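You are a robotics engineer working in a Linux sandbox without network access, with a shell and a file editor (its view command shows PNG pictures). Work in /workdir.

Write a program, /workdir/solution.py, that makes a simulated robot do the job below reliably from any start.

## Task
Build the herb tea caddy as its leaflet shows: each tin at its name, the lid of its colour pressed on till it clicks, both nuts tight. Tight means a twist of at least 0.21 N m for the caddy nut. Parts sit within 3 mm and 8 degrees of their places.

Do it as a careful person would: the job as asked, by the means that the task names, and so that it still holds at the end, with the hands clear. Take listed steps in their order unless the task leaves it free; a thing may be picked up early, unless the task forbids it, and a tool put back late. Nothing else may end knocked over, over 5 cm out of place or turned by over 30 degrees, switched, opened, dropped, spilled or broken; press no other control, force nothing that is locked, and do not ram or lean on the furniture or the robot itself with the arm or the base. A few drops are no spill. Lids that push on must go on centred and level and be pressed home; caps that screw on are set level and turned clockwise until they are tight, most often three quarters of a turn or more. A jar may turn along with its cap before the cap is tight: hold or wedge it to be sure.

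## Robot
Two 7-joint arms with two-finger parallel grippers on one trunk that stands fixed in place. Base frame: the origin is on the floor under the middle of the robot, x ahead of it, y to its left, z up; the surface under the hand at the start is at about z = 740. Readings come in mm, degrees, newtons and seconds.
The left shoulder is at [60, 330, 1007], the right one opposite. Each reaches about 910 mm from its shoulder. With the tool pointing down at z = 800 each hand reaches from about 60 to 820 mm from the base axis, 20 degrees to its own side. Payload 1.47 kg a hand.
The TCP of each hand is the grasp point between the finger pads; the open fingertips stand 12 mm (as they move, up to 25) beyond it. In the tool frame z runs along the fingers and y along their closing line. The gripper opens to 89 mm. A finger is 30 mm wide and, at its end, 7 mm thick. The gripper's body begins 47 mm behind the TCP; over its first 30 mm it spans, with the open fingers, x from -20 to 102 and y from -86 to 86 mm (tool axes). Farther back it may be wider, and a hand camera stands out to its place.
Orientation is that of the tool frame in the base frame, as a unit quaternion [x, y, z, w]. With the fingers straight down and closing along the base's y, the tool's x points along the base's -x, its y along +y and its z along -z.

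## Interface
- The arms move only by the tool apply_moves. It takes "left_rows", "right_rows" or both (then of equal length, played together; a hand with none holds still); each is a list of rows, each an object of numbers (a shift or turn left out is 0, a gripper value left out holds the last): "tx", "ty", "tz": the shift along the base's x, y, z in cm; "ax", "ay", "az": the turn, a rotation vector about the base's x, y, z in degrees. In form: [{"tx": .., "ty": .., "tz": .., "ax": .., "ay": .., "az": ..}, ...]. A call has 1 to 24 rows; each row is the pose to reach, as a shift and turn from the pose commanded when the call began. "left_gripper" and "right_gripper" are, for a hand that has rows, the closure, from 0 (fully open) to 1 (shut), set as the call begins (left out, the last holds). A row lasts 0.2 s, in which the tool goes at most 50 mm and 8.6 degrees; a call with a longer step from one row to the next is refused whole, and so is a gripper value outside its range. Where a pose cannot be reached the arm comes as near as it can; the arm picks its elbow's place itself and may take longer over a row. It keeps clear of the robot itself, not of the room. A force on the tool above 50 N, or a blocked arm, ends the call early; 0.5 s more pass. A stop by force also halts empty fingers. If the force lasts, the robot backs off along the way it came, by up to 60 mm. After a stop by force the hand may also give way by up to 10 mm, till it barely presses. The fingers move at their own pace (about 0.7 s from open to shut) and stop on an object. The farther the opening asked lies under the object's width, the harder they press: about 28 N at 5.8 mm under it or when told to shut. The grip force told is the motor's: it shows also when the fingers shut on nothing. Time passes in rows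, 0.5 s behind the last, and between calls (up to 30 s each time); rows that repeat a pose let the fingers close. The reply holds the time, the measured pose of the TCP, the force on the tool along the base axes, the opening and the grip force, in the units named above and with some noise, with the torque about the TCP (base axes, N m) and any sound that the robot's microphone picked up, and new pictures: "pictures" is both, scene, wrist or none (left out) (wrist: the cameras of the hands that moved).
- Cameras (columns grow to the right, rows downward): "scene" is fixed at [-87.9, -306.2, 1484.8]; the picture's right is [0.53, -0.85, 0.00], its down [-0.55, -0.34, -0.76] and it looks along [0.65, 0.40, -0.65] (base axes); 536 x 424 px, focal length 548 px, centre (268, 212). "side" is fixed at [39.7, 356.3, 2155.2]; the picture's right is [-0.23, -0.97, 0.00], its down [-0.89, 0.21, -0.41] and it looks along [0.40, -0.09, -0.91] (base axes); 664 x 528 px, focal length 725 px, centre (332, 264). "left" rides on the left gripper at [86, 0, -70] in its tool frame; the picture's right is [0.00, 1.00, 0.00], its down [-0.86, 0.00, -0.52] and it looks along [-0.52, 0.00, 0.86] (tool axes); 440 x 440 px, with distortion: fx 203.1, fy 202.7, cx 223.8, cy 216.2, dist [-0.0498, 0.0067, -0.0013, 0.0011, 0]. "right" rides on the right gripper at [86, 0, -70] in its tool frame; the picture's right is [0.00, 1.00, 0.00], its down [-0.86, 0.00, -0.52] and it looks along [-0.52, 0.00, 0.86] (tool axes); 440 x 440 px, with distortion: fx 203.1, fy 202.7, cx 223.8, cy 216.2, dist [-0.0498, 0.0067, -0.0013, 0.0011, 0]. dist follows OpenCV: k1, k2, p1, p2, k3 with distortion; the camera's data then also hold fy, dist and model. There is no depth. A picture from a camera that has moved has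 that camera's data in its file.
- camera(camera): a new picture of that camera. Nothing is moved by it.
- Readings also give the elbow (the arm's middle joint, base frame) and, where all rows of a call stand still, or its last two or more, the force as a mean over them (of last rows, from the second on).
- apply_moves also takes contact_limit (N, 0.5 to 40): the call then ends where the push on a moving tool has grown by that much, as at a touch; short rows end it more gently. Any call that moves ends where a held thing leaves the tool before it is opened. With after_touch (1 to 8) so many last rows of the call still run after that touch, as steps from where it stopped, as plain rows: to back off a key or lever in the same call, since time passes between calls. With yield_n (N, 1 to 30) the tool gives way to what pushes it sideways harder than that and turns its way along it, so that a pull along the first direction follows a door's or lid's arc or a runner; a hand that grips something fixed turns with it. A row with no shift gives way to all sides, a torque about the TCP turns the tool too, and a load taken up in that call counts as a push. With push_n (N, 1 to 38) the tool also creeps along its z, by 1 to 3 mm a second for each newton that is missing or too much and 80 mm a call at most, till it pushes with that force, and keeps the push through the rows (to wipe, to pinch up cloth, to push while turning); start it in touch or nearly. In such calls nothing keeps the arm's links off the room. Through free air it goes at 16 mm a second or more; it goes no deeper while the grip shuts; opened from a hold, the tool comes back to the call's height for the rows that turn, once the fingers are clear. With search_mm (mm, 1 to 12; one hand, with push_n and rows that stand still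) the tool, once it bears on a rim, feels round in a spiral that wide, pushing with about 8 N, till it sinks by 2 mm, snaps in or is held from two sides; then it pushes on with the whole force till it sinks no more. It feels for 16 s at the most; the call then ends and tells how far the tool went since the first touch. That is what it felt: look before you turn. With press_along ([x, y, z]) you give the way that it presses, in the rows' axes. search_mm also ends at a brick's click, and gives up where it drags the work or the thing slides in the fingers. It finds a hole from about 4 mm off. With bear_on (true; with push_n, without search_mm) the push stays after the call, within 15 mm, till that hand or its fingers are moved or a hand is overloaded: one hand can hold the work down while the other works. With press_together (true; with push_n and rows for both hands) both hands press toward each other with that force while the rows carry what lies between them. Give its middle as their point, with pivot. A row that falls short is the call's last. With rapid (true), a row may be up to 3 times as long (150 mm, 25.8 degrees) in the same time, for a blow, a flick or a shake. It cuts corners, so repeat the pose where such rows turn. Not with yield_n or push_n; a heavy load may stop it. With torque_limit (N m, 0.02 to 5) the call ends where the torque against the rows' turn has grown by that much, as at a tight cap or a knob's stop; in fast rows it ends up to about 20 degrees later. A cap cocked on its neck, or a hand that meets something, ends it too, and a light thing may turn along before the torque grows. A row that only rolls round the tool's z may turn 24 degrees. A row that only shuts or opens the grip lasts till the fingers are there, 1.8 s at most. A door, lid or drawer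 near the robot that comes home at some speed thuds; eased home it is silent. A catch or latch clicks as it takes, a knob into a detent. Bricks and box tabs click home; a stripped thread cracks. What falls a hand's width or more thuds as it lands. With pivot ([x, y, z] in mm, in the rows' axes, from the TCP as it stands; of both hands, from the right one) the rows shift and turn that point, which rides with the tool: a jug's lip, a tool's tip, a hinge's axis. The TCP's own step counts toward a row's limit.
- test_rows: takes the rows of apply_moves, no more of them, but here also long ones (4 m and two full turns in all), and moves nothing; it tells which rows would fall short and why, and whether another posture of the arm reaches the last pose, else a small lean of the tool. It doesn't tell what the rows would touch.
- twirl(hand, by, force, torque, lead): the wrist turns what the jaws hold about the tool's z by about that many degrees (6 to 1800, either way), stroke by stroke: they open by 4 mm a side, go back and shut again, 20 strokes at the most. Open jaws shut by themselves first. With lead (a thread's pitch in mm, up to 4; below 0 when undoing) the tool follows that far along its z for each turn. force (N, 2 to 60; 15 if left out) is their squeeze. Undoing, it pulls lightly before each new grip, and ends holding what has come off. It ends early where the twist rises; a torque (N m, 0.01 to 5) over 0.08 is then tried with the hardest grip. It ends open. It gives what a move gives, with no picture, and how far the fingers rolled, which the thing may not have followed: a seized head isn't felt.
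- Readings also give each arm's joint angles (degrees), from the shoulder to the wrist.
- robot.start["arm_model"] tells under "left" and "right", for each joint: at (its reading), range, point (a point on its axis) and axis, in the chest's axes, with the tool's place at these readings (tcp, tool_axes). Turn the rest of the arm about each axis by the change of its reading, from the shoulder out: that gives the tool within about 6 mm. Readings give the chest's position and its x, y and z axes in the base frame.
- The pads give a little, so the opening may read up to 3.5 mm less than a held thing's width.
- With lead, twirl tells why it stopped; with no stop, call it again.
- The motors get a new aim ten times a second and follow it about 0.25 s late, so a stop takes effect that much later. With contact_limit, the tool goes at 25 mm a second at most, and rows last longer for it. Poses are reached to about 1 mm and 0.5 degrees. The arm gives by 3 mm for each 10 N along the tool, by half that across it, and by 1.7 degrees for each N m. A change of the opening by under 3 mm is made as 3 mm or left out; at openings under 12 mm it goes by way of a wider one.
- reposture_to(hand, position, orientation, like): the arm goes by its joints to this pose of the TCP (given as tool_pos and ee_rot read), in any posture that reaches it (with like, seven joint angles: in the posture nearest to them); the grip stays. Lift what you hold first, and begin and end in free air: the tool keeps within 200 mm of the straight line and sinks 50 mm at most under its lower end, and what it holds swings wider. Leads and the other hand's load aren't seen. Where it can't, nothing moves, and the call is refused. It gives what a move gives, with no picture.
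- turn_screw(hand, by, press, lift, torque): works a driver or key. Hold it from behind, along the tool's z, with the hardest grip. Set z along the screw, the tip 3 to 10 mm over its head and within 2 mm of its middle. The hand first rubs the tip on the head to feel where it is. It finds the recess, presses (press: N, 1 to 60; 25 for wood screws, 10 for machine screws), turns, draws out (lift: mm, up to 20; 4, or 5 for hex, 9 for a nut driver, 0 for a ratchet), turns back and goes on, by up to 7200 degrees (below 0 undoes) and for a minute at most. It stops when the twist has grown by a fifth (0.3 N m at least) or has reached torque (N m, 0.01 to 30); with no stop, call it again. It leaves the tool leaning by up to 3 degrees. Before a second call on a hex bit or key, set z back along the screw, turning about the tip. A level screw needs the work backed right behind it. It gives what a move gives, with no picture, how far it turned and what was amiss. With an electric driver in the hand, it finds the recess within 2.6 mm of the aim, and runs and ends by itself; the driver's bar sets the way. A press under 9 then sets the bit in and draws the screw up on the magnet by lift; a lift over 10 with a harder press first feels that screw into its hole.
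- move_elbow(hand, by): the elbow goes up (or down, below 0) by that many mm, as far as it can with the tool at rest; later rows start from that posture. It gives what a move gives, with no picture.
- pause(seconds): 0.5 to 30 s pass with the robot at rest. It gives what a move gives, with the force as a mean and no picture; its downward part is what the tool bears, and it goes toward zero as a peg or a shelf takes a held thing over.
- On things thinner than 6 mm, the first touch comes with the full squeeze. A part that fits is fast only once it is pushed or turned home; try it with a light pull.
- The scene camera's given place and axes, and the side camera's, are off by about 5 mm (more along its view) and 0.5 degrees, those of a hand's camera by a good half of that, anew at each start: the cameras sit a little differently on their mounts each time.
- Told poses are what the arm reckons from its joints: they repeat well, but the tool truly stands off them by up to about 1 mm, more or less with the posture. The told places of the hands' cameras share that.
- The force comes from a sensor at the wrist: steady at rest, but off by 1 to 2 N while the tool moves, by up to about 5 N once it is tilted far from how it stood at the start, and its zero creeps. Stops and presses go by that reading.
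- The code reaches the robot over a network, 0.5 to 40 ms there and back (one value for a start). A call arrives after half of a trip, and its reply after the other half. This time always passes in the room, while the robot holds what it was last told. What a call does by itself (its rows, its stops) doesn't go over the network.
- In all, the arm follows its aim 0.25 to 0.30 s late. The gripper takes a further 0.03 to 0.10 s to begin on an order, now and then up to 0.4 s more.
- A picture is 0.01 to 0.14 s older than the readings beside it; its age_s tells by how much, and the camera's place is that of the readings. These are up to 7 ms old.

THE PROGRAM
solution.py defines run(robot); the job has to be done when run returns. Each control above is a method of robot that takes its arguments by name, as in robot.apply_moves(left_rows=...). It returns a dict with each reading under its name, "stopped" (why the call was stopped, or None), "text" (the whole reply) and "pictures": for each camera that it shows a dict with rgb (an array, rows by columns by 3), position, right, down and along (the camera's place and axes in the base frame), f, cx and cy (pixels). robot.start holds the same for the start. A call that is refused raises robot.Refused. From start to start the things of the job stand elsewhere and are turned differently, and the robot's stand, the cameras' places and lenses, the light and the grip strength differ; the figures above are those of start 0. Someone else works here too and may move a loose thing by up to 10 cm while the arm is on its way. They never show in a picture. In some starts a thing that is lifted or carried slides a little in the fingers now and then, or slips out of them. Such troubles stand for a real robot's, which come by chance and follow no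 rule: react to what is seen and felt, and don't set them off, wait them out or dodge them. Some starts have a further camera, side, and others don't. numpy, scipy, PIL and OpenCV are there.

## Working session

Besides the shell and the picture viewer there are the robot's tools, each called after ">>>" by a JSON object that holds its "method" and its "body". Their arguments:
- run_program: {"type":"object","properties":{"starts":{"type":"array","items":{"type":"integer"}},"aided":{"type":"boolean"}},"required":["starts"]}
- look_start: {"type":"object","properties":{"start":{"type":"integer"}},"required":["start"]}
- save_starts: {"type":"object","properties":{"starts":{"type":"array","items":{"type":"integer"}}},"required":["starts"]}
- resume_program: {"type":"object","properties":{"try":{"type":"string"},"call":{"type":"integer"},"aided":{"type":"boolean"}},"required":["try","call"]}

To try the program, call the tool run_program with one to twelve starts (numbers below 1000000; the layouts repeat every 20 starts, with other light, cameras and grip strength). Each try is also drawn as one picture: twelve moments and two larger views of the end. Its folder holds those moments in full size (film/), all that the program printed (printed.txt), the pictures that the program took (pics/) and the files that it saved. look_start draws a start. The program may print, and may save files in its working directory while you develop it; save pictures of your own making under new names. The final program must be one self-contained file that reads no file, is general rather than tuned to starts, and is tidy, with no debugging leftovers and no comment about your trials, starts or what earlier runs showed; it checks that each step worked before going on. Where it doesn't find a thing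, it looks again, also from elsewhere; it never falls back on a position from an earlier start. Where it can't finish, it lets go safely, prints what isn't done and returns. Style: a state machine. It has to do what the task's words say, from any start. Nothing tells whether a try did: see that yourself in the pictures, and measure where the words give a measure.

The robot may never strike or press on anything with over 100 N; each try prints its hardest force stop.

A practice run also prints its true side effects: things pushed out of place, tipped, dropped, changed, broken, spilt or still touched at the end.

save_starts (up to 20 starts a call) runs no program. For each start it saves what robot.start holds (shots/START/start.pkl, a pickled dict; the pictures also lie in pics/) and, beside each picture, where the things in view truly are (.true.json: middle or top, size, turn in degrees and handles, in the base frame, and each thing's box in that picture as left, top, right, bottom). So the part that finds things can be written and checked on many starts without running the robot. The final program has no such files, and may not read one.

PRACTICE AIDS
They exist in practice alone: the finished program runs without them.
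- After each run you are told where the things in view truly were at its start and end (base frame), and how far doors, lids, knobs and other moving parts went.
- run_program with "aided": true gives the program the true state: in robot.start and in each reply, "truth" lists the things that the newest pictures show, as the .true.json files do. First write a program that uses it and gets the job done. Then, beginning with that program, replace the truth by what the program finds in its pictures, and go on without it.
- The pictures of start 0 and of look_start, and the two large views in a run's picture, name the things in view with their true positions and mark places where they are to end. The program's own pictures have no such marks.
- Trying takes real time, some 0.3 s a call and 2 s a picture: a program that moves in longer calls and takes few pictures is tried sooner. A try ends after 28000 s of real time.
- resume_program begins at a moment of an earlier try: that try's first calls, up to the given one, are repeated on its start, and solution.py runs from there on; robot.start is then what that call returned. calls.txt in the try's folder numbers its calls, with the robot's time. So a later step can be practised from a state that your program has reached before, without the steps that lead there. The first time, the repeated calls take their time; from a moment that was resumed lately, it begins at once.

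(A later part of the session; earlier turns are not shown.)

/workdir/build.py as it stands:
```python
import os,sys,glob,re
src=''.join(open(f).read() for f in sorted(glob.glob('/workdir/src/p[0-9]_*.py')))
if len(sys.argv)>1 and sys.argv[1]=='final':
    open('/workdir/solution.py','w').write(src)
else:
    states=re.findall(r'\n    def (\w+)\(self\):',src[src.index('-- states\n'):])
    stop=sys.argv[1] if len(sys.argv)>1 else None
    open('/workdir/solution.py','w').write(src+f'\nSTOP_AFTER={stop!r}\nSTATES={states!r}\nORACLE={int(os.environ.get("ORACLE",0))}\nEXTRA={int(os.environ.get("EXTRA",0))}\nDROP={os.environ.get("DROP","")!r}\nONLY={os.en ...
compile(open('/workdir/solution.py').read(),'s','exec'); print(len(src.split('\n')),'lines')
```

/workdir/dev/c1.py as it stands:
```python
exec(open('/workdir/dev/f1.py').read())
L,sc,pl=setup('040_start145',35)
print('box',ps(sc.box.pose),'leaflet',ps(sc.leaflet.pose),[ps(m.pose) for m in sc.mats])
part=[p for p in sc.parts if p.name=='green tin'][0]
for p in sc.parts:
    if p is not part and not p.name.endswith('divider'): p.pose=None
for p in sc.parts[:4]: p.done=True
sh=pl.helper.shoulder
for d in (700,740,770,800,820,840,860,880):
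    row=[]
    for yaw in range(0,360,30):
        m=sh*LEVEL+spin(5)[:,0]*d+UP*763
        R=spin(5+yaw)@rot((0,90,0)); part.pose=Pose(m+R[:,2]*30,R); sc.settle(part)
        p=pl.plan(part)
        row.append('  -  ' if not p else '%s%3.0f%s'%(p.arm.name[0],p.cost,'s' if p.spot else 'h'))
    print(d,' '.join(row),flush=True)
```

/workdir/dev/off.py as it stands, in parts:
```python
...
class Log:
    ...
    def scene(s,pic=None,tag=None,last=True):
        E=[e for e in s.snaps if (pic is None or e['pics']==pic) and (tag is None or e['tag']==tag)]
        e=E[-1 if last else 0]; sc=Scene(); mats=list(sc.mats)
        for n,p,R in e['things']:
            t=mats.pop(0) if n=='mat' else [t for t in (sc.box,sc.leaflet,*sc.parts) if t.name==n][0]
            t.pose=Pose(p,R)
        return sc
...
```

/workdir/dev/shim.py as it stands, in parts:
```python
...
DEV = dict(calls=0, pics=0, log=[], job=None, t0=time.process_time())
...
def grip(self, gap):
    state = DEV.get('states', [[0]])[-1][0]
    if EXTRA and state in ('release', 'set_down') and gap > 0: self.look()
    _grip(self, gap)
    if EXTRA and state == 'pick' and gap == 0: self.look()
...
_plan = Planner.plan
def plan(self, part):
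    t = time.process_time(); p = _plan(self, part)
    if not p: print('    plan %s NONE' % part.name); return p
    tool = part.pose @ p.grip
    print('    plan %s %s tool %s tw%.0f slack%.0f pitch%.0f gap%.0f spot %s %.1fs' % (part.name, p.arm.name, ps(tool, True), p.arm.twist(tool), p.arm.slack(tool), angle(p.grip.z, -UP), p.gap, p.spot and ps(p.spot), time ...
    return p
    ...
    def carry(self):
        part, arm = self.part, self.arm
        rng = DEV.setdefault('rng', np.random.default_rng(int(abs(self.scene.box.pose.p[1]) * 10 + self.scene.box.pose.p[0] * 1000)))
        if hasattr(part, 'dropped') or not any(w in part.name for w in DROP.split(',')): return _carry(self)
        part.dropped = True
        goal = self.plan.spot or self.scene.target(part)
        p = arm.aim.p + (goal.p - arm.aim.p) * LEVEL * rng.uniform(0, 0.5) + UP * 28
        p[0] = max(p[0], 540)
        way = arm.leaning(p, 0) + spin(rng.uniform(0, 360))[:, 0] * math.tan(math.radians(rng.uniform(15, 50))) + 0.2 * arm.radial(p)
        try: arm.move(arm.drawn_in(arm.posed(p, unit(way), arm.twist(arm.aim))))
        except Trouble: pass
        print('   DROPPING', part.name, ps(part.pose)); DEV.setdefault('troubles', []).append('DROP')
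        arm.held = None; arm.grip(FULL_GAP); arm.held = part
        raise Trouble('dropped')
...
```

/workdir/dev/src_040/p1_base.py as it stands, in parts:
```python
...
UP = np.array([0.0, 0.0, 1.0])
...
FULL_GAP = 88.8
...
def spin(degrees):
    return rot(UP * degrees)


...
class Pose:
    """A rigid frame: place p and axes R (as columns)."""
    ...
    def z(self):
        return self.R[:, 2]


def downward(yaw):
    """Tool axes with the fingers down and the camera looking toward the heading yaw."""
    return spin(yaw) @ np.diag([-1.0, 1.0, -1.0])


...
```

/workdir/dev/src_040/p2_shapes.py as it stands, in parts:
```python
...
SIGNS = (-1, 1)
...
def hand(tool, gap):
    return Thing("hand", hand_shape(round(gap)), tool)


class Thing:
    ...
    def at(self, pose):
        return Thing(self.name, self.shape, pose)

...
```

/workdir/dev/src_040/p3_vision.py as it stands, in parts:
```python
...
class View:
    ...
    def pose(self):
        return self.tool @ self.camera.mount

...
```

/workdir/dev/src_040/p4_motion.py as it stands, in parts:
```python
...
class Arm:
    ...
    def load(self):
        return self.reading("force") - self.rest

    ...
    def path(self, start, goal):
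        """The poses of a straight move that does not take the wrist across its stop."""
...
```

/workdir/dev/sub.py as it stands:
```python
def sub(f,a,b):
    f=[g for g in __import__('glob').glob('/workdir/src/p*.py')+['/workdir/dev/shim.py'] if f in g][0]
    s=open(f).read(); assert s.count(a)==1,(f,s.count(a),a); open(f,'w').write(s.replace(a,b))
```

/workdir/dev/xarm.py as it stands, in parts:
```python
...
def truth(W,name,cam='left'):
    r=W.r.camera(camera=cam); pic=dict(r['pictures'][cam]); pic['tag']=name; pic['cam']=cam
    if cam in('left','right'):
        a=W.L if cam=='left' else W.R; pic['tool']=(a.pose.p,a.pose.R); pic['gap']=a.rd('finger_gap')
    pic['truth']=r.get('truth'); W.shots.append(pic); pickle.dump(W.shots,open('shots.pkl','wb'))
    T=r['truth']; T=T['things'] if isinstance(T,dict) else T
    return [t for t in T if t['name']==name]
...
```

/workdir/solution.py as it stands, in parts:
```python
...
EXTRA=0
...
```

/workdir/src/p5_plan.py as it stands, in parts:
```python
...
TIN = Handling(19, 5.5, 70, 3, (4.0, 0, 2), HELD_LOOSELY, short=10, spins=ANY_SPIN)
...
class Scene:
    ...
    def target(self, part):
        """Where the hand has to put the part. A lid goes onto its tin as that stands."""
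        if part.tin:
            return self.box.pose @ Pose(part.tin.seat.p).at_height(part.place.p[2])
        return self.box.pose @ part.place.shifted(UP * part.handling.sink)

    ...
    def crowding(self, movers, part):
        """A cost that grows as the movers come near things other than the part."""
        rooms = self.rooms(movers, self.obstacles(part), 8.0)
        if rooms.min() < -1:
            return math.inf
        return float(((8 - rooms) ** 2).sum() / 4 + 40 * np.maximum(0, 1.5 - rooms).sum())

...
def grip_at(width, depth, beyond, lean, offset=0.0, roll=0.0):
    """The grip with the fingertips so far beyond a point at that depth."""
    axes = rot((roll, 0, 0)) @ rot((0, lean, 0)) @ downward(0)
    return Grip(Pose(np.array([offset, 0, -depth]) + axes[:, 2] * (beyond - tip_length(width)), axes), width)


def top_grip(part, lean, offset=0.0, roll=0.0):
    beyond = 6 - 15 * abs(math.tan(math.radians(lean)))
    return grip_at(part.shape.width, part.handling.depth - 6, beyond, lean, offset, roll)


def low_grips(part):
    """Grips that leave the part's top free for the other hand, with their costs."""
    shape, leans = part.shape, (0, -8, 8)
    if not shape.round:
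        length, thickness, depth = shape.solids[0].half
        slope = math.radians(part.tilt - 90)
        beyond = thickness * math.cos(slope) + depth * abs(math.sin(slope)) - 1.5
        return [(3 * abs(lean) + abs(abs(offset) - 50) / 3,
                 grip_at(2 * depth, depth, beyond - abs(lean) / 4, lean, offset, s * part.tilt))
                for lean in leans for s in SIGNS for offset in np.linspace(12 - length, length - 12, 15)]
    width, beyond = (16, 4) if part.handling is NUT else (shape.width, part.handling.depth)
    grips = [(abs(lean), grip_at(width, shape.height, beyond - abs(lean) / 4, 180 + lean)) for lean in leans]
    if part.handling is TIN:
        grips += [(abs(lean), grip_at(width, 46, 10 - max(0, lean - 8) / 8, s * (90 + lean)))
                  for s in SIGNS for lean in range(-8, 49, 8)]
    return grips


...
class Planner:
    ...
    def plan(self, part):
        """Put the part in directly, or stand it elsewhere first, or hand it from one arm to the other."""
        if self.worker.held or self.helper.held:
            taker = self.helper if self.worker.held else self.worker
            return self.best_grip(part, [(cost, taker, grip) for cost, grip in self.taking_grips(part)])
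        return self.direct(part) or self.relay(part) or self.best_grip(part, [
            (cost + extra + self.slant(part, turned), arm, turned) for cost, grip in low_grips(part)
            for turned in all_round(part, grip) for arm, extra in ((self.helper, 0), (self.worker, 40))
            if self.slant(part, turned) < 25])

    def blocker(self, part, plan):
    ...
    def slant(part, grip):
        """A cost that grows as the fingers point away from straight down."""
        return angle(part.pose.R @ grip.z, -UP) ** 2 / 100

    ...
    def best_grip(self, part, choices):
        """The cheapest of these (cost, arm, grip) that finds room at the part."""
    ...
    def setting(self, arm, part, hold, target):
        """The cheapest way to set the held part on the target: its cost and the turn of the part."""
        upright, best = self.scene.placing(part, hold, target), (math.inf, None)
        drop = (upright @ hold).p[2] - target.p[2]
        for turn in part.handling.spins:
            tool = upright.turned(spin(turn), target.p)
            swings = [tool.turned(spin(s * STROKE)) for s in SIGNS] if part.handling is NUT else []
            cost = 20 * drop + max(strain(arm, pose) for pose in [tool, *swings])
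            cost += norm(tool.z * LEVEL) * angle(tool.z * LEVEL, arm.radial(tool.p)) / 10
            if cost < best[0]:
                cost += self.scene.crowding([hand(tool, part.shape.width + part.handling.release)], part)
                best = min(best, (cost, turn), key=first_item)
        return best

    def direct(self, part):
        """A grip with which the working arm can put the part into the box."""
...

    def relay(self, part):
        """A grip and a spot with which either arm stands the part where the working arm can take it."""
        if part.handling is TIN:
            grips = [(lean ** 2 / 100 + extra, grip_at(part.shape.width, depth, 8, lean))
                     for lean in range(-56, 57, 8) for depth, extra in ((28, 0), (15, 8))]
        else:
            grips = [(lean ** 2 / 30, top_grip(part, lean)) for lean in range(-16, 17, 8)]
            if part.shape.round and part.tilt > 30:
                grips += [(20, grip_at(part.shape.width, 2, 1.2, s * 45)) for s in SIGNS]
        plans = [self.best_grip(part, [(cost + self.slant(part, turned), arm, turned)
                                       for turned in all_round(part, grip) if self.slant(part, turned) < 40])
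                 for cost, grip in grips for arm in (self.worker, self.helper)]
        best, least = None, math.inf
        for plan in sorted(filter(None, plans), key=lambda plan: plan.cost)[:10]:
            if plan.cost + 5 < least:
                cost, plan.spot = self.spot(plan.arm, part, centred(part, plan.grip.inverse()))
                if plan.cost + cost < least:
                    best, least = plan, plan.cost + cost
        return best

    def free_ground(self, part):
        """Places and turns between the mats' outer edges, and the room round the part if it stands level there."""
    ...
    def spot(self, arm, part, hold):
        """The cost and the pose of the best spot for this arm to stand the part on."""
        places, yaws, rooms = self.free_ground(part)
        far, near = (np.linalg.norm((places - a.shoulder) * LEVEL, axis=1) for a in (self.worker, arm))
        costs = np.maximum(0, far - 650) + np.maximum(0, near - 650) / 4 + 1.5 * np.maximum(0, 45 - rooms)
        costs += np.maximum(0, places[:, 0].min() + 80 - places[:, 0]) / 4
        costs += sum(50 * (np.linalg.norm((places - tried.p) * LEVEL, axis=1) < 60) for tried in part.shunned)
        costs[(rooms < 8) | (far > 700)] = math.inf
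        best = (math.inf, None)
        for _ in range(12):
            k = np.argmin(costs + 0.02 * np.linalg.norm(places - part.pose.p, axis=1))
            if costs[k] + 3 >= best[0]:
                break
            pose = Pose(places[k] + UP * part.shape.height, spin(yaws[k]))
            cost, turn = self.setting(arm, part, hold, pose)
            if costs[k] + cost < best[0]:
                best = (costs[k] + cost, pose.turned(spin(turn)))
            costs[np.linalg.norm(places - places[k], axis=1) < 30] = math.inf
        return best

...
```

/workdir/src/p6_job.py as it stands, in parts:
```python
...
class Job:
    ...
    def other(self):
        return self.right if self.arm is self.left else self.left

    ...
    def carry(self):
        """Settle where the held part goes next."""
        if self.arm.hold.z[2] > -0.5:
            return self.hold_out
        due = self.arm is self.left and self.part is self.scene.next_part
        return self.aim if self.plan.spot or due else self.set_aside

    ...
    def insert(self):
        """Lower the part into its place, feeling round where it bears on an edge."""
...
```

```bash
cd /workdir; export OMP_NUM_THREADS=1 OPENBLAS_NUM_THREADS=1; cat > /tmp/e.py <<'E'
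import sys; sys.path.insert(0,'dev')
from sub import sub
sub('p5','''def low_grips(part):''','''def standing_grips(part):
    """Grips with which the part can be stood on the table, with their costs."""
    width = part.shape.width
    if part.handling is TIN:
        return [(lean ** 2 / 100 + extra, grip_at(width, depth, 8, lean))
                for lean in range(-56, 57, 8) for depth, extra in ((28, 0), (15, 8))]
    grips = [(lean ** 2 / 30, top_grip(part, lean)) for lean in range(-16, 17, 8)]
    return grips + [(20, grip_at(width, 2, 1.2, s * 45)) for s in SIGNS if part.shape.round and part.tilt > 30]


def end_grips(part):
    """Grips by the two ends of a lying tin, with their costs."""
    length = part.shape.height
    return [(0, grip_at(length, length / 2, 8, 0, roll=s * 90)) for s in SIGNS if part.handling is TIN]


def by_ends(part, hold):
    return part.handling is TIN and abs(hold.z[1]) > 0.6


def low_grips(part):''')
sub('p5','''        """Put the part in directly, or stand it elsewhere first, or hand it from one arm to the other."""
''','''        """Put the part in directly, stand it elsewhere first, hand it to the other arm or lay it down nearer."""
''')
sub('p5','''        return self.direct(part) or self.relay(part) or self.best_grip(part, [
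            (cost + extra + self.slant(part, turned), arm, turned) for cost, grip in low_grips(part)
            for turned in all_round(part, grip) for arm, extra in ((self.helper, 0), (self.worker, 40))
            if self.slant(part, turned) < 25])
''','''        return (self.direct(part) or self.relay(part, standing_grips(part)) or self.hand_over(part)
                or self.relay(part, end_grips(part)))
''')
sub('p5','''    def relay(self, part):
        """A grip and a spot with which either arm stands the part where the working arm can take it."""
        if part.handling is TIN:
            grips = [(lean ** 2 / 100 + extra, grip_at(part.shape.width, depth, 8, lean))
                     for lean in range(-56, 57, 8) for depth, extra in ((28, 0), (15, 8))]
        else:
            grips = [(lean ** 2 / 30, top_grip(part, lean)) for lean in range(-16, 17, 8)]
            if part.shape.round and part.tilt > 30:
                grips += [(20, grip_at(part.shape.width, 2, 1.2, s * 45)) for s in SIGNS]
        plans''','''    def hand_over(self, part):
        """A grip with which an arm can hold the part out to the other one."""
        return self.best_grip(part, [
            (cost + extra + self.slant(part, turned), arm, turned) for cost, grip in low_grips(part)
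            for turned in all_round(part, grip) for arm, extra in ((self.helper, 0), (self.worker, 40))
            if self.slant(part, turned) < 25])

    def relay(self, part, grips):
        """One of the grips, and a spot where either arm sets the part down for the working arm to take it."""
        plans''')
sub('p5','''        """The cost and the pose of the best spot for this arm to stand the part on."""
        places, yaws, rooms = self.free_ground(part)
''','''        """The cost and the pose of the best spot for this arm to set the part on."""
        lie, axes = Pose(UP * part.shape.height), downward(0) @ hold.R
        if by_ends(part, hold):
            lie = Pose((UP * part.shape.width + axes[:, 2] * part.shape.height) / 2, axes)
        places, yaws, rooms = self.free_ground(part)
''')
sub('p5',"pose = Pose(places[k] + UP * part.shape.height, spin(yaws[k]))","pose = Pose(places[k], spin(yaws[k])) @ lie")
sub('p6','''        if self.arm.hold.z[2] > -0.5:
            return self.hold_out
        due = self.arm is self.left and self.part is self.scene.next_part
''','''        arm, lying = self.arm, by_ends(self.part, self.arm.hold)
        if arm.hold.z[2] > -0.5 and not lying:
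            return self.hold_out
        due = arm is self.left and self.part is self.scene.next_part and not lying
''')
s=open('dev/shim.py').read()
s=s.replace("""    t = time.process_time(); p = _plan(self, part)
""","""    t = time.process_time(); p = None
    if EXTRA == 2 and part.tilt > 45 and part.handling is TIN and not DEV['job'].visits[part, 'pick']: p = self.relay(part, end_grips(part))
    p = p or _plan(self, part)
""").replace("if EXTRA and state","if EXTRA == 1 and state")
open('dev/shim.py','w').write(s)
E
python /tmp/e.py; sed -i "s/'s' if p.spot else 'h'/'e' if p.grip.width>55 else 's' if p.spot else 'h'/" dev/c1.py; time python dev/c1.py
python - <<'E'
import pickle
T=pickle.load(open('/workdir/truth.pkl','rb'))
for s in sorted(T):
    it=T[s] if isinstance(T[s],list) else T[s].values()
    print(s,[(e['name'],[round(x) for x in e['centre']],e.get('yaw')) for e in it if e.get('tilt',0)>45])
E
```

```text
box [575.2 186.0 789.7|153/0] leaflet [793.8 251.9 744.0|3/0] ['[578.1 508.8 748.6|-0/0]', '[584.9 -98.3 750.4|0/0]']
700 r  0h r  0h r  1h r 49s r 42s r 42s r 45s r 42s r 42s r 49s r  1h r  4h
740 r  9h r  4h r  4h r 90s r 42s r 42s r 42s r 42s r 42s r 90s r  4h r  4h
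770 r 19h r 16h r  4h r  5h r 42s r 42s r 42s r 42s r 42s r  5h r  4h r 16h
800 r 22h r 27h r 28h r  9e r 92s r 42s r 42s r 42s r 92s r  9e r 28h r 27h
820 r 30h r 32h r 45h r  9e r 95s r 42s r 42s r 42s r 95s r  9e r 45h r 32h
840 r 42h r 43h r 21e r 21e r 21e r 42s r 42s r 42s r 21e r 21e r 21e r 43h
860 r 48h r 57h r 39e r 21e r 39e r 46s r 42s r 46s r 39e r 21e r 39e r 57h
880 r 61h r 74h   -   r 42e   -   r 58s r 47s r 58s   -   r 42e   -   r 74h
0 []
1 []
2 []
3 []
4 []
5 [('chamomile tin', [786, -178, 763], -84.0)]
6 [('aniseed tin', [667, -270, 763], -179.0)]
7 []
8 [('mint tin', [794, -174, 763], -99.0)]
9 []
10 []
11 [('aniseed tin', [679, -241, 763], 179.0)]
12 []
13 []
14 [('aniseed tin', [636, -275, 763], -180.0)]
15 []
16 []
17 []
18 [('aniseed tin', [622, -183, 763], 1.0)]
19 [('aniseed tin', [629, -273, 763], -179.0)]
real	0m22.866s
user	0m22.627s
sys	0m0.054s
```

```bash
cd /workdir; ONLY="blue tin" EXTRA=2 python build.py
```

```text
2162 lines
```

>>> {"method": "run_program", "body": {"starts": [106,111,114,118], "aided": true}}

```text
start 106: the program ran to its end; ended at 194 s after 92 calls; force stops 0; side effects: none; picture: runs/041_start106/film.png
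truly, at the start (base frame, mm): herb caddy box middle [612.0, 166.0, 774.0], turned -15.0 degrees; long divider middle [590.0, 510.0, 767.0], turned -90.0 degrees; cross divider middle [670.0, 582.0, 767.0], turned -90.0 degrees; cross divider middle [670.0, 438.0, 767.0], turned -90.0 degrees; chamomile tin middle [830.0, -181.0, 770.0], turned -95.0 degrees; mint tin middle [834.0, -60.0, 770.0], turned 107.0 degrees; horchata tin middle [755.0, -18.0, 779.0], turned -90.0 degrees; aniseed tin middle [667.0, -270.0, 763.0], turned -179.0 degrees; guayusa tin middle [663.0, -111.0, 779.0], turned -135.0 degrees; verbena tin middle [685.0, -3.0, 779.0], turned 96.0 degrees; caddy handle middle [755.0, 587.0, 786.0], turned -70.0 degrees; yellow tin lid middle [515.0, -182.0, 756.0], turned -90.0 degrees; green tin lid middle [515.0, -100.0, 756.0], turned -90.0 degrees; pink tin lid middle [515.0, -18.0, 756.0], turned -90.0 degrees; blue tin lid middle [593.0, -182.0, 756.0], turned -90.0 degrees; purple tin lid middle [593.0, -100.0, 756.0], turned -90.0 degrees
truly, at the end (base frame, mm): herb caddy box middle [612.0, 166.0, 774.0], turned -15.0 degrees; long divider middle [590.0, 510.0, 767.0], turned -90.0 degrees; cross divider middle [670.0, 582.0, 767.0], turned -90.0 degrees; cross divider middle [670.0, 438.0, 767.0], turned -90.0 degrees; chamomile tin middle [830.0, -181.0, 770.0], turned -95.0 degrees; mint tin middle [834.0, -60.0, 770.0], turned 107.0 degrees; horchata tin middle [755.0, -18.0, 779.0], turned -90.0 degrees; aniseed tin middle [547.0, 152.0, 782.0], turned 92.0 degrees; guayusa tin middle [663.0, -111.0, 779.0], turned -135.0 degrees; verbena tin middle [685.0, -3.0, 779.0], turned 96.0 degrees; caddy handle middle [755.0, 587.0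, 786.0], turned -70.0 degrees; yellow tin lid middle [515.0, -182.0, 756.0], turned -90.0 degrees; green tin lid middle [515.0, -100.0, 756.0], turned -90.0 degrees; pink tin lid middle [515.0, -18.0, 756.0], turned -90.0 degrees; blue tin lid middle [593.0, -182.0, 756.0], turned -90.0 degrees; purple tin lid middle [593.0, -100.0, 756.0], turned -90.0 degrees
                                                                                                                                                                                                                                                                                                                                                                                                                                                                                                                                                                                                                                                                                                                                                                                                                                                                                                                                                                                                                                                                                                                                                                                                                                                                                                                                                                                                                                                                                                                                                                                                                                                                                                                                                                                                                                                                                                                                                                                                                                                                                                                   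                                                                                                                                                                                                                                                                                                            
J [ 74.4  43.6  41.7 162.1 108.5  88.5 172.8] rss 399 MB
SUMMARY calls 92 pics 27 clock 194 cpu 120 searches 0; skipped None; miss None; not done []; troubles None

start 111: the program ran to its end; ended at 263 s after 130 calls; force stops 0; side effects: none; picture: runs/041_start111/film.png
truly, at the start (base frame, mm): herb caddy box middle [609.0, 261.0, 774.0], turned -167.0 degrees; long divider middle [582.0, 571.0, 767.0], turned -92.0 degrees; cross divider middle [664.0, 640.0, 767.0], turned -92.0 degrees; cross divider middle [659.0, 496.0, 767.0], turned -92.0 degrees; chamomile tin middle [793.0, -147.0, 779.0], turned 19.0 degrees; mint tin middle [787.0, -31.0, 779.0], turned -61.0 degrees; horchata tin middle [743.0, 40.0, 779.0], turned 14.0 degrees; aniseed tin middle [679.0, -241.0, 763.0], turned 179.0 degrees; guayusa tin middle [676.0, -52.0, 779.0], turned -89.0 degrees; verbena tin middle [675.0, 30.0, 779.0], turned -89.0 degrees; caddy handle middle [725.0, 590.0, 790.0], turned -99.0 degrees; yellow tin lid middle [520.0, -192.0, 754.0], turned 177.0 degrees; green tin lid middle [518.0, -55.0, 756.0], turned -89.0 degrees; pink tin lid middle [517.0, 27.0, 756.0], turned -89.0 degrees; blue tin lid middle [596.0, -182.0, 756.0], turned -104.0 degrees; purple tin lid middle [596.0, -53.0, 756.0], turned -89.0 degrees
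truly, at the end (base frame, mm): herb caddy box middle [609.0, 263.0, 774.0], turned -168.0 degrees; long divider middle [582.0, 571.0, 767.0], turned -92.0 degrees; cross divider middle [664.0, 640.0, 767.0], turned -92.0 degrees; cross divider middle [659.0, 496.0, 767.0], turned -92.0 degrees; chamomile tin middle [793.0, -147.0, 779.0], turned 19.0 degrees; mint tin middle [787.0, -31.0, 779.0], turned -61.0 degrees; horchata tin middle [743.0, 40.0, 779.0], turned 14.0 degrees; aniseed tin middle [661.0, 306.0, 782.0], turned 49.0 degrees; guayusa tin middle [676.0, -52.0, 779.0], turned -89.0 degrees; verbena tin middle [675.0, 30.0, 779.0], turned -89.0 degrees; caddy handle middle [725.0, 590.0, 790.0], turned -99.0 degrees; yellow tin lid middle [520.0, -192.0, 754.0], turned 177.0 degrees; green tin lid middle [518.0, -55.0, 756.0], turned -89.0 degrees; pink tin lid middle [517.0, 27.0, 756.0], turned -89.0 degrees; blue tin lid middle [596.0, -182.0, 756.0], turned -104.0 degrees; purple tin lid middle [596.0, -53.0, 756.0], turned -89.0 degrees
                                                                                                                                                                                                                                                                                                                                                                                                                                                                                                                                                                                                                                                                                                                                                                                                                                                                                                                                                                                                                                                                                                                                                                                                                                                                                                                                                                           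                                                                                                                                                                                                                                                                                                                                                                                                                                                                                                                                                                                                                                                                                                                                                                                                                                                                                                                                                
J [ 47.2  53.3  39.2 162.3 115.1  99.4 144.5] rss 400 MB
SUMMARY calls 130 pics 38 clock 263 cpu 139 searches 1; skipped None; miss None; not done []; troubles ['blue tin/set_down: something is in the way on the spot', 'blue tin/locate: it does not show clearly']

start 114: the program ran to its end; ended at 197 s after 93 calls; force stops 0; side effects: none; picture: runs/041_start114/film.png
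truly, at the start (base frame, mm): herb caddy box middle [518.0, 206.0, 774.0], turned 93.0 degrees; long divider middle [540.0, 510.0, 767.0], turned -90.0 degrees; cross divider middle [620.0, 582.0, 767.0], turned -90.0 degrees; cross divider middle [620.0, 438.0, 767.0], turned -90.0 degrees; chamomile tin middle [861.0, -132.0, 770.0], turned 57.0 degrees; mint tin middle [780.0, -124.0, 770.0], turned -164.0 degrees; horchata tin middle [705.0, -18.0, 779.0], turned -90.0 degrees; aniseed tin middle [636.0, -275.0, 763.0], turned -180.0 degrees; guayusa tin middle [623.0, -100.0, 779.0], turned -90.0 degrees; verbena tin middle [623.0, -18.0, 779.0], turned -90.0 degrees; caddy handle middle [705.0, 510.0, 790.0], turned -90.0 degrees; yellow tin lid middle [491.0, -250.0, 752.0], turned -6.0 degrees; green tin lid middle [465.0, -100.0, 756.0], turned -90.0 degrees; pink tin lid middle [462.0, 3.0, 756.0], turned 176.0 degrees; blue tin lid middle [588.0, -170.0, 756.0], turned 175.0 degrees; purple tin lid middle [543.0, -100.0, 756.0], turned -90.0 degrees
truly, at the end (base frame, mm): herb caddy box middle [518.0, 206.0, 774.0], turned 93.0 degrees; long divider middle [540.0, 510.0, 767.0], turned -90.0 degrees; cross divider middle [620.0, 582.0, 767.0], turned -90.0 degrees; cross divider middle [620.0, 438.0, 767.0], turned -90.0 degrees; chamomile tin middle [861.0, -132.0, 770.0], turned 57.0 degrees; mint tin middle [780.0, -124.0, 770.0], turned -164.0 degrees; horchata tin middle [705.0, -18.0, 779.0], turned -90.0 degrees; aniseed tin middle [552.0, 147.0, 782.0], turned -93.0 degrees; guayusa tin middle [623.0, -100.0, 779.0], turned -90.0 degrees; verbena tin middle [623.0, -18.0, 779.0], turned -90.0 degrees; caddy handle middle [705.0, 510.0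, 790.0], turned -90.0 degrees; yellow tin lid middle [491.0, -250.0, 752.0], turned -6.0 degrees; green tin lid middle [465.0, -100.0, 756.0], turned -90.0 degrees; pink tin lid middle [462.0, 3.0, 756.0], turned 176.0 degrees; blue tin lid middle [588.0, -170.0, 756.0], turned 175.0 degrees; purple tin lid middle [543.0, -100.0, 756.0], turned -90.0 degrees
                                                                                                                                                                                                                                                                                                                                                                                                                                                                                                                                                                                                                                                                                                                                                                                                                                                                                                                                                                                                                                                                                                                                                                                                                                                                                                                                                                                                                                                                                                                                                                                                                                                                                                                                                                                                                                                                                                                                                                                                                                                                                                                      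                                                                                                                                                                                                                                                                                                         
J [ 60.1  68.1  45.8 161.8  35.4  96.4 118.8] rss 401 MB
SUMMARY calls 93 pics 27 clock 197 cpu 111 searches 0; skipped None; miss None; not done []; troubles None

start 118: the program ran to its end; ended at 202 s after 95 calls; force stops 0; side effects: none; picture: runs/041_start118/film.png
truly, at the start (base frame, mm): herb caddy box middle [584.0, 327.0, 774.0], turned -17.0 degrees; long divider middle [540.0, 610.0, 767.0], turned -90.0 degrees; cross divider middle [620.0, 682.0, 767.0], turned -90.0 degrees; cross divider middle [620.0, 538.0, 767.0], turned -90.0 degrees; chamomile tin middle [705.0, -82.0, 779.0], turned -90.0 degrees; mint tin middle [765.0, 9.0, 775.0], turned 28.0 degrees; horchata tin middle [705.0, 82.0, 779.0], turned -90.0 degrees; aniseed tin middle [622.0, -183.0, 763.0], turned 1.0 degrees; guayusa tin middle [623.0, 0.0, 779.0], turned -90.0 degrees; verbena tin middle [623.0, 82.0, 779.0], turned -90.0 degrees; caddy handle middle [705.0, 610.0, 790.0], turned -90.0 degrees; yellow tin lid middle [454.0, -151.0, 752.0], turned 11.0 degrees; green tin lid middle [465.0, 0.0, 756.0], turned -90.0 degrees; pink tin lid middle [465.0, 82.0, 756.0], turned -90.0 degrees; blue tin lid middle [543.0, -82.0, 756.0], turned -90.0 degrees; purple tin lid middle [543.0, 0.0, 756.0], turned -90.0 degrees
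truly, at the end (base frame, mm): herb caddy box middle [584.0, 327.0, 774.0], turned -17.0 degrees; long divider middle [540.0, 610.0, 767.0], turned -90.0 degrees; cross divider middle [620.0, 682.0, 767.0], turned -90.0 degrees; cross divider middle [620.0, 538.0, 767.0], turned -90.0 degrees; chamomile tin middle [705.0, -82.0, 779.0], turned -90.0 degrees; mint tin middle [765.0, 9.0, 775.0], turned 28.0 degrees; horchata tin middle [705.0, 82.0, 779.0], turned -90.0 degrees; aniseed tin middle [519.0, 316.0, 782.0], turned 58.0 degrees; guayusa tin middle [623.0, 0.0, 779.0], turned -90.0 degrees; verbena tin middle [623.0, 82.0, 779.0], turned -90.0 degrees; caddy handle middle [705.0, 610.0, 790.0], turned -90.0 degrees; yellow tin lid middle [454.0, -151.0, 752.0], turned 11.0 degrees; green tin lid middle [465.0, 0.0, 756.0], turned -90.0 degrees; pink tin lid middle [465.0, 82.0, 756.0], turned -90.0 degrees; blue tin lid middle [543.0, -82.0, 756.0], turned -90.0 degrees; purple tin lid middle [543.0, 0.0, 756.0], turned -90.0 degrees
                                                                                                                                                                                                                                                                                                                                                                                                                                                                                                                                                                                                                                                                                                                                                                                                                                                                                                                                                                                                                                                                                                                                                                                                                                                                                                                                                                                       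                                                                                                                                                                                                                                                                                                                                                                                                                                                                                                                                                                                                                                                                                                                                                                                                                                                                                                                                                                                                                                        
J [141.2  64.6 135.7 166.6 164.4  92.3 160.8] rss 402 MB
SUMMARY calls 95 pics 27 clock 202 cpu 116 searches 0; skipped None; miss None; not done []; troubles None
```

```bash
cd /workdir; W=175 ./lg 041_start111 'LOCATE: blue' 135 | grep -v "^#.*gr0.0} " | cut -c1-175
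```

```text
LOCATE: blue tin  (t 62)
plan blue tin right tool [678.6 -242.0 773.4|-1.4/0.3] tw170 slack95 pitch90 gap80 spot [564.3 141.1 762.9|56.6/90.0] 0.1s
#35 l n22  -> [322.1 501.6 1049.8|24.6/0.1] F[0.5, -0.2, -0.3] T0.00 g88.8/0 
#36 l n3  -> [300.4 519.6 1060.5|38.5/0.2] F[-0.5, 0.4, -0.5] T0.00 g88.8/0 
#37 r n0 {'hand': 'right', 'by': 300} -> [299.7 -519.7 1060.2|-38.3/0.3] F[0.2, -0.3, -0.2] T0.00 g88.8/0 right hand out of reach, approached as far as the arm can: row 1
#38 r n0 {'hand': 'right', 'position': [580.1, -330.0, 1007.2], 'like': [0, 20, 0, 95, 0, 65, 0], 'orientation': [1.0, -6.123233995736766e-17, 0.0, 0.0]} -> [579.9 -331.4 1008
#41 r n16 {gr0.1} -> [678.4 -240.6 842.6|-1.4/0.2] F[0.1, 0.0, -0.2] T0.00 g80.0/0 
refit blue tin v16(16) FAIL e0.19 c0.63 d[0. 0. 0.] r[0. 0. 0.] -> [677.9 -272.0 760.8|-92.3/89.7]
true blue tin d[-0.4 -1.  -2.4] tilt-0(90) yaw0.0 MISS
refit blue tin v16(1) ok e0.57 c0.65 d[-0.6 -0.8 -0. ] r[-0.   0.   0.1] -> [677.2 -272.8 763.3|-92.3/89.7]
true blue tin d[-1.1 -1.8  0.1] tilt-0(90) yaw0.0 
flip? blue tin as is e0.35 c0.65 flipped e0.39 c0.49 
PICK: blue tin  (t 109)
#43 r n4  -> [677.7 -242.3 815.1|-1.4/0.2] F[-0.1, 0.0, -0.3] T0.00 g80.0/0 
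#44 r n10 {cl4} -> [677.8 -241.7 775.2|-1.4/0.1] F[0.2, -0.4, -0.3] T0.01 g80.0/0 
refit blue tin v17(17) ok e0.55 c0.89 d[0.2 1.4 0. ] r[-0.4  0.   0.2] -> [677.4 -271.3 763.3|-91.9/89.3]
true blue tin d[-1.1 -0.4 -0.1] tilt-1(90) yaw0.0 
refit blue tin v17(1) ok e0.56 c0.97 d[ 0.4 -2.  -0. ] r[-0.   0.   0.4] -> [677.7 -273.4 763.7|-91.9/89.3]
true blue tin d[-0.9 -2.4  0.4] tilt-1(90) yaw0.0 
#46 r n1 {cl4} -> [678.4 -243.0 775.5|-1.4/0.2] F[0.1, -0.2, -0.3] T0.00 g80.0/0 
#47 r n2 {gr1.0} -> [678.5 -242.8 775.7|-1.4/0.0] F[0.1, -0.2, -0.3] T0.01 g60.0/28 
LIFT: blue tin  (t 116)
#48 r n2  -> [678.0 -242.8 780.8|-1.4/0.1] F[0.2, -0.2, -0.8] T0.00 g60.0/28 
#49 r n7  -> [678.3 -243.1 845.9|-1.4/0.1] F[0.5, 0.0, -0.8] T0.00 g60.0/28 
CARRY: blue tin  (t 119)
AIM: blue tin  (t 119)
#50 r n16  -> [531.3 150.1 844.7|74.2/0.4] F[0.6, -0.2, -0.6] T0.01 g60.0/28 
refit blue tin v18(1) ok e0.52 c0.77 d[-0.6 -0.1  0.8] r[-0.  0.  0.] -> [563.7 140.4 831.9|24.8/89.7]
true blue tin d[ 2.7 -1.7 -0.3] tilt-0(90) yaw0.0 MISS
SET_DOWN: blue tin  (t 123)
#52 r n3  -> [534.6 149.6 813.4|74.7/0.7] F[-6.1, -11.1, 18.3] T0.20 g60.0/28 
#53 r n2  -> [529.2 149.8 785.9|74.2/1.2] F[-1.6, -4.7, -1.4] T0.05 g60.0/28 
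#54 r n2  -> [532.5 150.9 802.1|74.2/0.4] F[-1.2, -5.0, 0.3] T0.07 g60.0/28 
#55 r n15 {cl3} -> [532.5 150.9 802.0|74.2/0.5] F[-0.3, -3.0, 0.7] T0.04 g60.0/28 row 2 TOUCH
#56 r n15 {cl3} -> [532.5 150.9 802.0|74.2/0.5] F[-0.3, -3.1, 0.7] T0.04 g60.0/28 row 2 TOUCH
#57 r n15 {cl3} -> [532.5 150.9 802.0|74.2/0.5] F[-0.4, -3.2, 0.7] T0.04 g60.0/27 row 2 TOUCH
!!TROUBLE something is in the way on the spot
blue tin: something is in the way on the spot
RECOVER: blue tin  (t 129)
#58 r n3  -> [532.4 153.6 866.7|74.2/0.6] F[0.4, 0.2, -0.6] T0.00 g60.0/28 
#59 r n2  -> [531.7 150.9 864.5|74.2/0.6] F[0.1, -0.1, -0.8] T0.01 g60.0/28 
CARRY: blue tin  (t 131)
SET_ASIDE: blue tin  (t 131)
AIM: blue tin  (t 131)
#60 r n10  -> [460.7 165.0 845.6|45.0/0.2] F[0.2, 0.0, -0.7] T0.00 g60.0/28 
refit blue tin v19(1) ok e0.27 c0.73 d[-0.1 -0.  11.6] r[-0.  0.  0.] -> [484.2 140.6 821.4|-48.6/89.3]
true blue tin d[  6.7   1.6 -19. ] tilt-1(90) yaw0.0 MISS
#62 r n5  -> [460.0 164.8 856.6|45.1/0.2] F[0.3, 0.0, -0.6] T0.00 g60.0/28 
refit blue tin v20(1) ok e0.23 c0.73 d[0.1 0.  0.8] r[ 0. -0. -0.] -> [483.6 140.5 831.6|-48.5/89.3]
true blue tin d[  6.1   1.4 -19.8] tilt-1(90) yaw0.0 MISS
SET_DOWN: blue tin  (t 135)
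#64 r n3  -> [460.1 165.2 812.6|45.0/0.2] F[0.6, 0.1, -0.8] T0.01 g60.0/28 
#65 r n15 {cl3} -> [460.2 165.5 776.2|45.0/0.2] F[0.1, 0.0, -0.4] T0.01 g60.0/28 
#66 r n2 {gr0.1} -> [460.1 165.5 776.2|45.0/0.2] F[0.1, -0.1, 0.0] T0.01 g80.0/0 
#67 r n7  -> [460.2 165.7 846.8|45.0/0.2] F[0.1, -0.2, -0.5] T0.00 g80.0/0 
refit blue tin v21(1) ok e0.35 c0.55 d[-0.6  3.8 -0. ] r[-0.  0.  4.] -> [483.3 144.9 763.6|-34.9/89.4]
true blue tin d[14.4 12.3  0.3] tilt-1(90) yaw0.0 MISS
CHOOSE: blue tin  (t 143)
LOCATE: blue tin  (t 143)
plan blue tin left tool [466.2 155.1 775.6|-30.4/36.3] tw168 slack145 pitch56 gap66 spot [664.3 121.1 800.0|-165.0/0.0] 4.0s
#69 r n22  -> [300.5 -519.7 1059.7|-38.5/0.3] F[0.1, 0.0, -0.4] T0.01 g80.0/0 
#70 l n0 {'hand': 'left', 'by': 300} -> [300.0 520.2 1060.1|38.4/0.3] F[-0.2, 0.0, -0.3] T0.00 g88.8/0 left hand out of reach, approached as far as the arm can: row 1
#71 l n0 {'hand': 'left', 'position': [580.1, 330.0, 1007.2], 'like': [0, 20, 0, 95, 0, 65, 0], 'orientation': [1.0, -6.123233995736766e-17, 0.0, 0.0]} -> [580.7 329.7 1006.0|
#72 l n12 {gr0.26} -> [485.1 120.2 832.8|-30.3/35.8] F[-0.3, -0.3, -0.2] T-0.03 g66.0/0 
refit blue tin v22(1) ok e0.30 c0.53 d[-3.7 -0.8  0. ] r[ 0.  -0.  -1.8] -> [479.6 144.2 763.6|-34.9/89.4]
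true blue tin d[11.3 12.3  0.3] tilt-1(90) yaw0.0 MISS
flip? blue tin as is e0.30 c0.53 flipped e0.45 c0.23 
plan blue tin left tool [462.8 154.9 775.6|-32.1/36.3] tw166 slack150 pitch56 gap66 spot [664.3 121.1 800.0|-165.0/0.0] 4.0s
#74 l n8 {gr0.26} -> [481.2 117.2 832.6|-32.3/36.2] F[-0.3, -1.0, -0.1] T-0.05 g66.0/0 
refit blue tin v23(1) ok e0.31 c0.59 d[-2.7 -4.  -0. ] r[-0.1  0.1  9.7] -> [476.9 140.2 763.6|-34.8/89.4]
true blue tin d[5.5 4.2 0.3] tilt-1(90) yaw0.0 MISS
flip? blue tin as is e0.31 c0.59 flipped e0.54 c0.29 
plan blue tin left tool [460.3 150.7 776.0|-32.4/33.4] tw172 slack134 pitch56 gap66 spot [664.3 121.1 800.0|-165.0/0.0] 3.1s
#76 l n9 {gr0.26} -> [492.8 129.5 834.2|-32.5/33.6] F[-1.3, -0.2, -0.6] T-0.06 g66.0/0 
refit blue tin v24(1) ok e0.49 c0.73 d[-12.6  -7.1   0. ] r[  0.1  -0.1 -12.8] -> [464.3 133.0 763.6|-35.0/89.4]
true blue tin d[-2.9  2.3  0.3] tilt-1(90) yaw0.0 MISS
flip? blue tin as is e0.49 c0.73 flipped e0.76 c0.34 
!!TROUBLE it does not show clearly
blue tin: it does not show clearly
RECOVER: blue tin  (t 171)
#78 l n3  -> [516.5 114.0 876.9|-32.6/33.4] F[-1.1, -0.3, -0.1] T-0.05 g66.0/0 
SEARCH: blue tin  (t 172)
refit box v27(3) ok e0.92 c0.74 d[-0.1  2.  -0. ] r[-0.   0.  -0.8] -> [608.5 263.0 789.7|-167.6/0.0]
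true box d[-0.5  0.   0.7] yaw0.4
find blue tin e0.74 c0.86 [467.0 129.5 764.1|-35.2/88.6] 4s
LOCATE: blue tin  (t 184)
plan blue tin left tool [453.2 143.7 776.2|-46.0/32.6] tw159 slack148 pitch56 gap66 spot [654.3 121.1 800.0|-165.0/0.0] 2.8s
#87 l n17 {gr0.26} -> [478.5 116.3 835.2|-46.1/32.5] F[-1.1, -1.1, -0.4] T-0.11 g66.0/0 
refit blue tin v29(5) ok e0.69 c0.83 d[-0.1  0.   0.1] r[ 0.2  0.2 -0.1] -> [467.0 129.5 764.2|-32.2/88.9]
true blue tin d[ 0.2 -0.8  0.6] tilt-1(90) yaw0.0 
refit blue tin v29(1) ok e0.69 c0.80 d[-0.2  0.2 -0. ] r[ 0.  -0.  -0.7] -> [466.7 129.7 764.2|-32.2/88.9]
true blue tin d[ 0.3 -0.3  0.6] tilt-1(90) yaw0.0 
flip? blue tin as is e0.64 c0.88 flipped e0.64 c0.51 
PICK: blue tin  (t 197)
#89 l n4  -> [468.6 127.3 810.2|-46.8/32.6] F[-0.6, -0.7, -0.3] T-0.05 g66.0/0 
#90 l n11 {cl4} -> [453.5 143.5 776.6|-46.8/32.6] F[-0.7, -0.8, -0.7] T-0.07 g66.0/0 
refit blue tin v30(6) ok e0.50 c0.00 d[ 0.  -0.2 -0.1] r[0.1 0.1 0.3] -> [466.7 129.5 764.1|-29.8/89.0]
true blue tin d[ 0.2 -0.7  0.6] tilt-1(90) yaw0.0 
refit blue tin v30(1) ok e0.74 c0.00 d[-1.6  1.1 -0. ] r[ 0.  -0.  -1.2] -> [465.1 130.7 764.0|-29.9/89.0]
true blue tin d[-1.   0.9  0.5] tilt-1(90) yaw0.0 
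#92 l n1 {cl4} -> [452.0 144.8 776.5|-46.8/32.6] F[-1.0, -0.5, -0.5] T-0.07 g66.0/0 
#93 l n2 {gr1.0} -> [451.7 144.7 776.3|-46.7/33.1] F[-0.5, -0.7, -0.6] T-0.06 g46.0/28 
LIFT: blue tin  (t 205)
#94 l n2  -> [451.6 144.8 780.9|-46.7/33.1] F[-1.3, -0.6, -0.7] T-0.10 g46.0/28 
#95 l n7  -> [451.6 144.6 846.4|-46.7/33.0] F[-0.7, -0.7, -1.2] T-0.07 g46.0/27 
CARRY: blue tin  (t 208)
AIM: blue tin  (t 208)
#96 l n21  -> [641.4 117.0 850.6|15.1/56.5] F[1.0, -0.2, -0.9] T0.04 g46.0/28 
refit blue tin v31(1) ok e0.75 c0.70 d[-0.1  0.2  0.7] r[-0. -2. -0.] -> [654.3 120.3 869.2|-164.8/1.9]
true blue tin d[-1.7  0.1 -2.7] tilt2(0) yaw0.0 
SET_DOWN: blue tin  (t 212)
#98 l n3  -> [642.4 117.2 805.9|15.3/58.5] F[0.6, 0.0, -1.0] T0.03 g46.0/28 
#99 l n15 {cl3} -> [642.7 117.6 778.9|15.3/58.5] F[0.7, -0.3, -0.5] T0.07 g46.0/28 row 13 TOUCH
#100 l n2 {gr0.26} -> [642.7 117.6 778.9|15.1/58.5] F[0.6, -0.2, -0.7] T0.06 g65.5/0 
#101 l n7  -> [583.7 101.6 815.3|15.1/58.5] F[0.9, -0.4, -0.5] T0.09 g65.5/0 
refit blue tin v32(1) ok e0.68 c0.81 d[ 1.6 -0.3 -0. ] r[-0. -0.  0.] -> [655.9 120.8 800.0|-165.0/0.0]
true blue tin d[-0.1 -0.2 -0. ] tilt0(0) yaw0.0 
CHOOSE: blue tin  (t 220)
LOCATE: blue tin  (t 220)
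plan blue tin left tool [655.9 120.8 804.2|-15.0/0.0] tw184 slack87 pitch0 gap66 spot None 0.0s
#103 l n14 {gr0.26} -> [656.4 121.1 874.0|-15.3/0.1] F[-0.5, 0.2, -0.3] T0.01 g65.5/0 
refit blue tin v33(1) ok e0.80 c0.79 d[-0.4  0.9 -0. ] r[ 0. -0.  0.] -> [655.5 121.7 800.0|-165.0/0.0]
true blue tin d[-0.5  0.7 -0. ] tilt0(0) yaw0.0 
flip? blue tin as is e0.80 c0.79 flipped e0.50 c0.32 
PICK: blue tin  (t 224)
#105 l n4  -> [655.8 121.7 843.9|-15.2/0.2] F[-0.4, -0.2, -0.1] T0.01 g65.5/0 
#106 l n11 {cl4} -> [654.8 121.5 803.8|-15.3/0.2] F[-0.3, 0.0, -0.4] T0.01 g65.5/0 
refit blue tin v34(1) ok e0.69 c0.69 d[-0.7 -0.8 -0. ] r[0. 0. 0.] -> [654.9 120.9 800.0|-165.0/0.0]
true blue tin d[-1.1 -0.1 -0. ] tilt0(0) yaw0.0 
#108 l n2 {gr1.0} -> [654.8 121.6 804.0|-14.8/0.2] F[0.0, 0.1, -0.5] T0.01 g46.0/28 
```

```bash
cd /workdir; for s in 106 114 118; do echo == $s; W=150 ./lg 041_start$s 'LOCATE: blue' 60 | grep -E "^[A-Z_]+:|plan|true" | cut -c1-150; done
```

```text
== 106
LOCATE: blue tin  (t 60)
plan blue tin right tool [667.1 -269.8 775.5|1.3/0.6] tw176 slack110 pitch90 gap80 spot [497.7 97.6 762.9|56.6/90.0] 0.0s
true blue tin d[-0.4  0.2  0.4] tilt-1(90) yaw0.0 
true blue tin d[-0.5 -0.4  0.5] tilt-1(90) yaw0.0 
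PICK: blue tin  (t 106)
true blue tin d[-0.4  0.5  0.8] tilt-1(90) yaw0.0 
true blue tin d[-0.7 -1.4  0.6] tilt-1(90) yaw0.0 
LIFT: blue tin  (t 112)
CARRY: blue tin  (t 115)
AIM: blue tin  (t 115)
true blue tin d[ 3.  -1.   2.1] tilt-1(91) yaw0.0 
SET_DOWN: blue tin  (t 119)
true blue tin d[ 0.3 -0.7  0. ] tilt-0(90) yaw0.0 
CHOOSE: blue tin  (t 126)
LOCATE: blue tin  (t 126)
plan blue tin right tool [450.9 110.8 776.2|-16.3/0.0] tw115 slack131 pitch90 gap66 spot None 3.0s
true blue tin d[-0.2 -1.5  0. ] tilt-0(90) yaw0.0 
PICK: blue tin  (t 133)
true blue tin d[-1.6 -1.3 -0. ] tilt-0(90) yaw0.0 
LIFT: blue tin  (t 140)
CARRY: blue tin  (t 143)
HOLD_OUT: blue tin  (t 143)
true blue tin d[-0.9 -0.8 -0.3] tilt-2(90) yaw0.0 
LOCATE: blue tin  (t 149)
== 114
LOCATE: blue tin  (t 60)
plan blue tin right tool [637.7 -275.8 776.2|1.3/0.6] tw176 slack139 pitch90 gap80 spot [657.4 106.5 762.9|101.6/90.0] 0.0s
true blue tin d[ 1.3 -0.8  0.7] tilt-1(90) yaw0.0 
true blue tin d[ 1.1 -0.7  0.5] tilt-1(90) yaw0.0 
PICK: blue tin  (t 106)
true blue tin d[ 1.2 -0.9  1.1] tilt-1(90) yaw0.0 
true blue tin d[ 0.7 -1.2  0.6] tilt-1(90) yaw0.0 
LIFT: blue tin  (t 112)
CARRY: blue tin  (t 116)
AIM: blue tin  (t 116)
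true blue tin d[3.2 2.4 1. ] tilt-1(91) yaw0.0 MISS
SET_DOWN: blue tin  (t 121)
true blue tin d[0.1 0.6 0. ] tilt0(90) yaw0.0 
CHOOSE: blue tin  (t 130)
LOCATE: blue tin  (t 130)
plan blue tin left tool [648.0 104.0 775.2|19.4/36.8] tw226 slack24 pitch56 gap66 spot [667.4 106.5 800.0|165.0/0.0] 0.3s
true blue tin d[-1.4 -1.  -0. ] tilt-0(90) yaw0.0 
PICK: blue tin  (t 144)
true blue tin d[-2.2 -0.8  0. ] tilt0(90) yaw0.0 
LIFT: blue tin  (t 150)
CARRY: blue tin  (t 153)
AIM: blue tin  (t 153)
== 118
LOCATE: blue tin  (t 61)
plan blue tin right tool [621.6 -183.5 775.3|0.6/0.6] tw166 slack139 pitch90 gap80 spot [527.8 206.1 762.9|41.6/90.0] 0.0s
true blue tin d[-0.5 -1.  -0.9] tilt-1(90) yaw0.0 
true blue tin d[ 0.3 -1.5  0.5] tilt-1(90) yaw0.0 
PICK: blue tin  (t 108)
true blue tin d[-0.5 -1.  -0.7] tilt-1(90) yaw0.0 
true blue tin d[ 0.3 -1.8  0.5] tilt-1(90) yaw0.0 
LIFT: blue tin  (t 114)
CARRY: blue tin  (t 116)
AIM: blue tin  (t 116)
true blue tin d[ 2.2 -3.1 -0.5] tilt-1(91) yaw0.0 MISS
SET_DOWN: blue tin  (t 120)
true blue tin d[ 1.1 -0.4 -0. ] tilt-0(90) yaw0.0 
CHOOSE: blue tin  (t 128)
LOCATE: blue tin  (t 128)
plan blue tin left tool [509.0 218.1 775.6|-31.4/34.0] tw163 slack112 pitch56 gap66 spot [527.8 186.1 800.0|165.0/0.0] 2.8s
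true blue tin d[-0.2  0.8 -0. ] tilt-0(90) yaw0.0 
PICK: blue tin  (t 141)
true blue tin d[-1.3  0.1  0. ] tilt0(90) yaw0.0 
LIFT: blue tin  (t 148)
CARRY: blue tin  (t 150)
AIM: blue tin  (t 150)
```

```bash
cd /workdir; export OMP_NUM_THREADS=1 OPENBLAS_NUM_THREADS=1; cat > /tmp/e.py <<'E'
import sys; sys.path.insert(0,'dev')
from sub import sub
sub('p5','''        for turn in part.handling.spins:
            tool = upright.turned(spin(turn), target.p)
''','''        gap = FULL_GAP if by_ends(part, hold) else part.shape.width + part.handling.release
        for turn in part.handling.spins:
            tool = upright.turned(spin(turn), part.at(target).middle)
''')
sub('p5',"crowding([hand(tool, part.shape.width + part.handling.release)], part)","crowding([hand(tool, gap)], part)")
sub('p5',"best = (costs[k] + cost, pose.turned(spin(turn)))","best = (costs[k] + cost, pose.turned(spin(turn), part.at(pose).middle))")
E
python /tmp/e.py; grep -n "setting(" src/*.py; ONLY="blue tin,green tin,yellow tin" EXTRA=2 python build.py
```

```text
src/p5_plan.py:390:    def setting(self, arm, part, hold, target):
src/p5_plan.py:412:            cost = self.setting(self.worker, part, hold, self.scene.target(part))[0]
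src/p5_plan.py:474:            cost, turn = self.setting(arm, part, hold, pose)
src/p6_job.py:186:        turn = self.planner.setting(arm, part, grip.inverse(), part.pose)[1]
src/p6_job.py:397:                self.turn = self.planner.setting(arm, part, arm.hold, scene.target(part))[1]
2163 lines
```

```bash
cd /workdir; sed -i 's/LEVEL \* rng.uniform(0, 0.5)/LEVEL * max(0, rng.uniform(-0.6, 0.5))/' dev/shim.py; ONLY="tin" DROP=tin python build.py
```

```text
2163 lines
```

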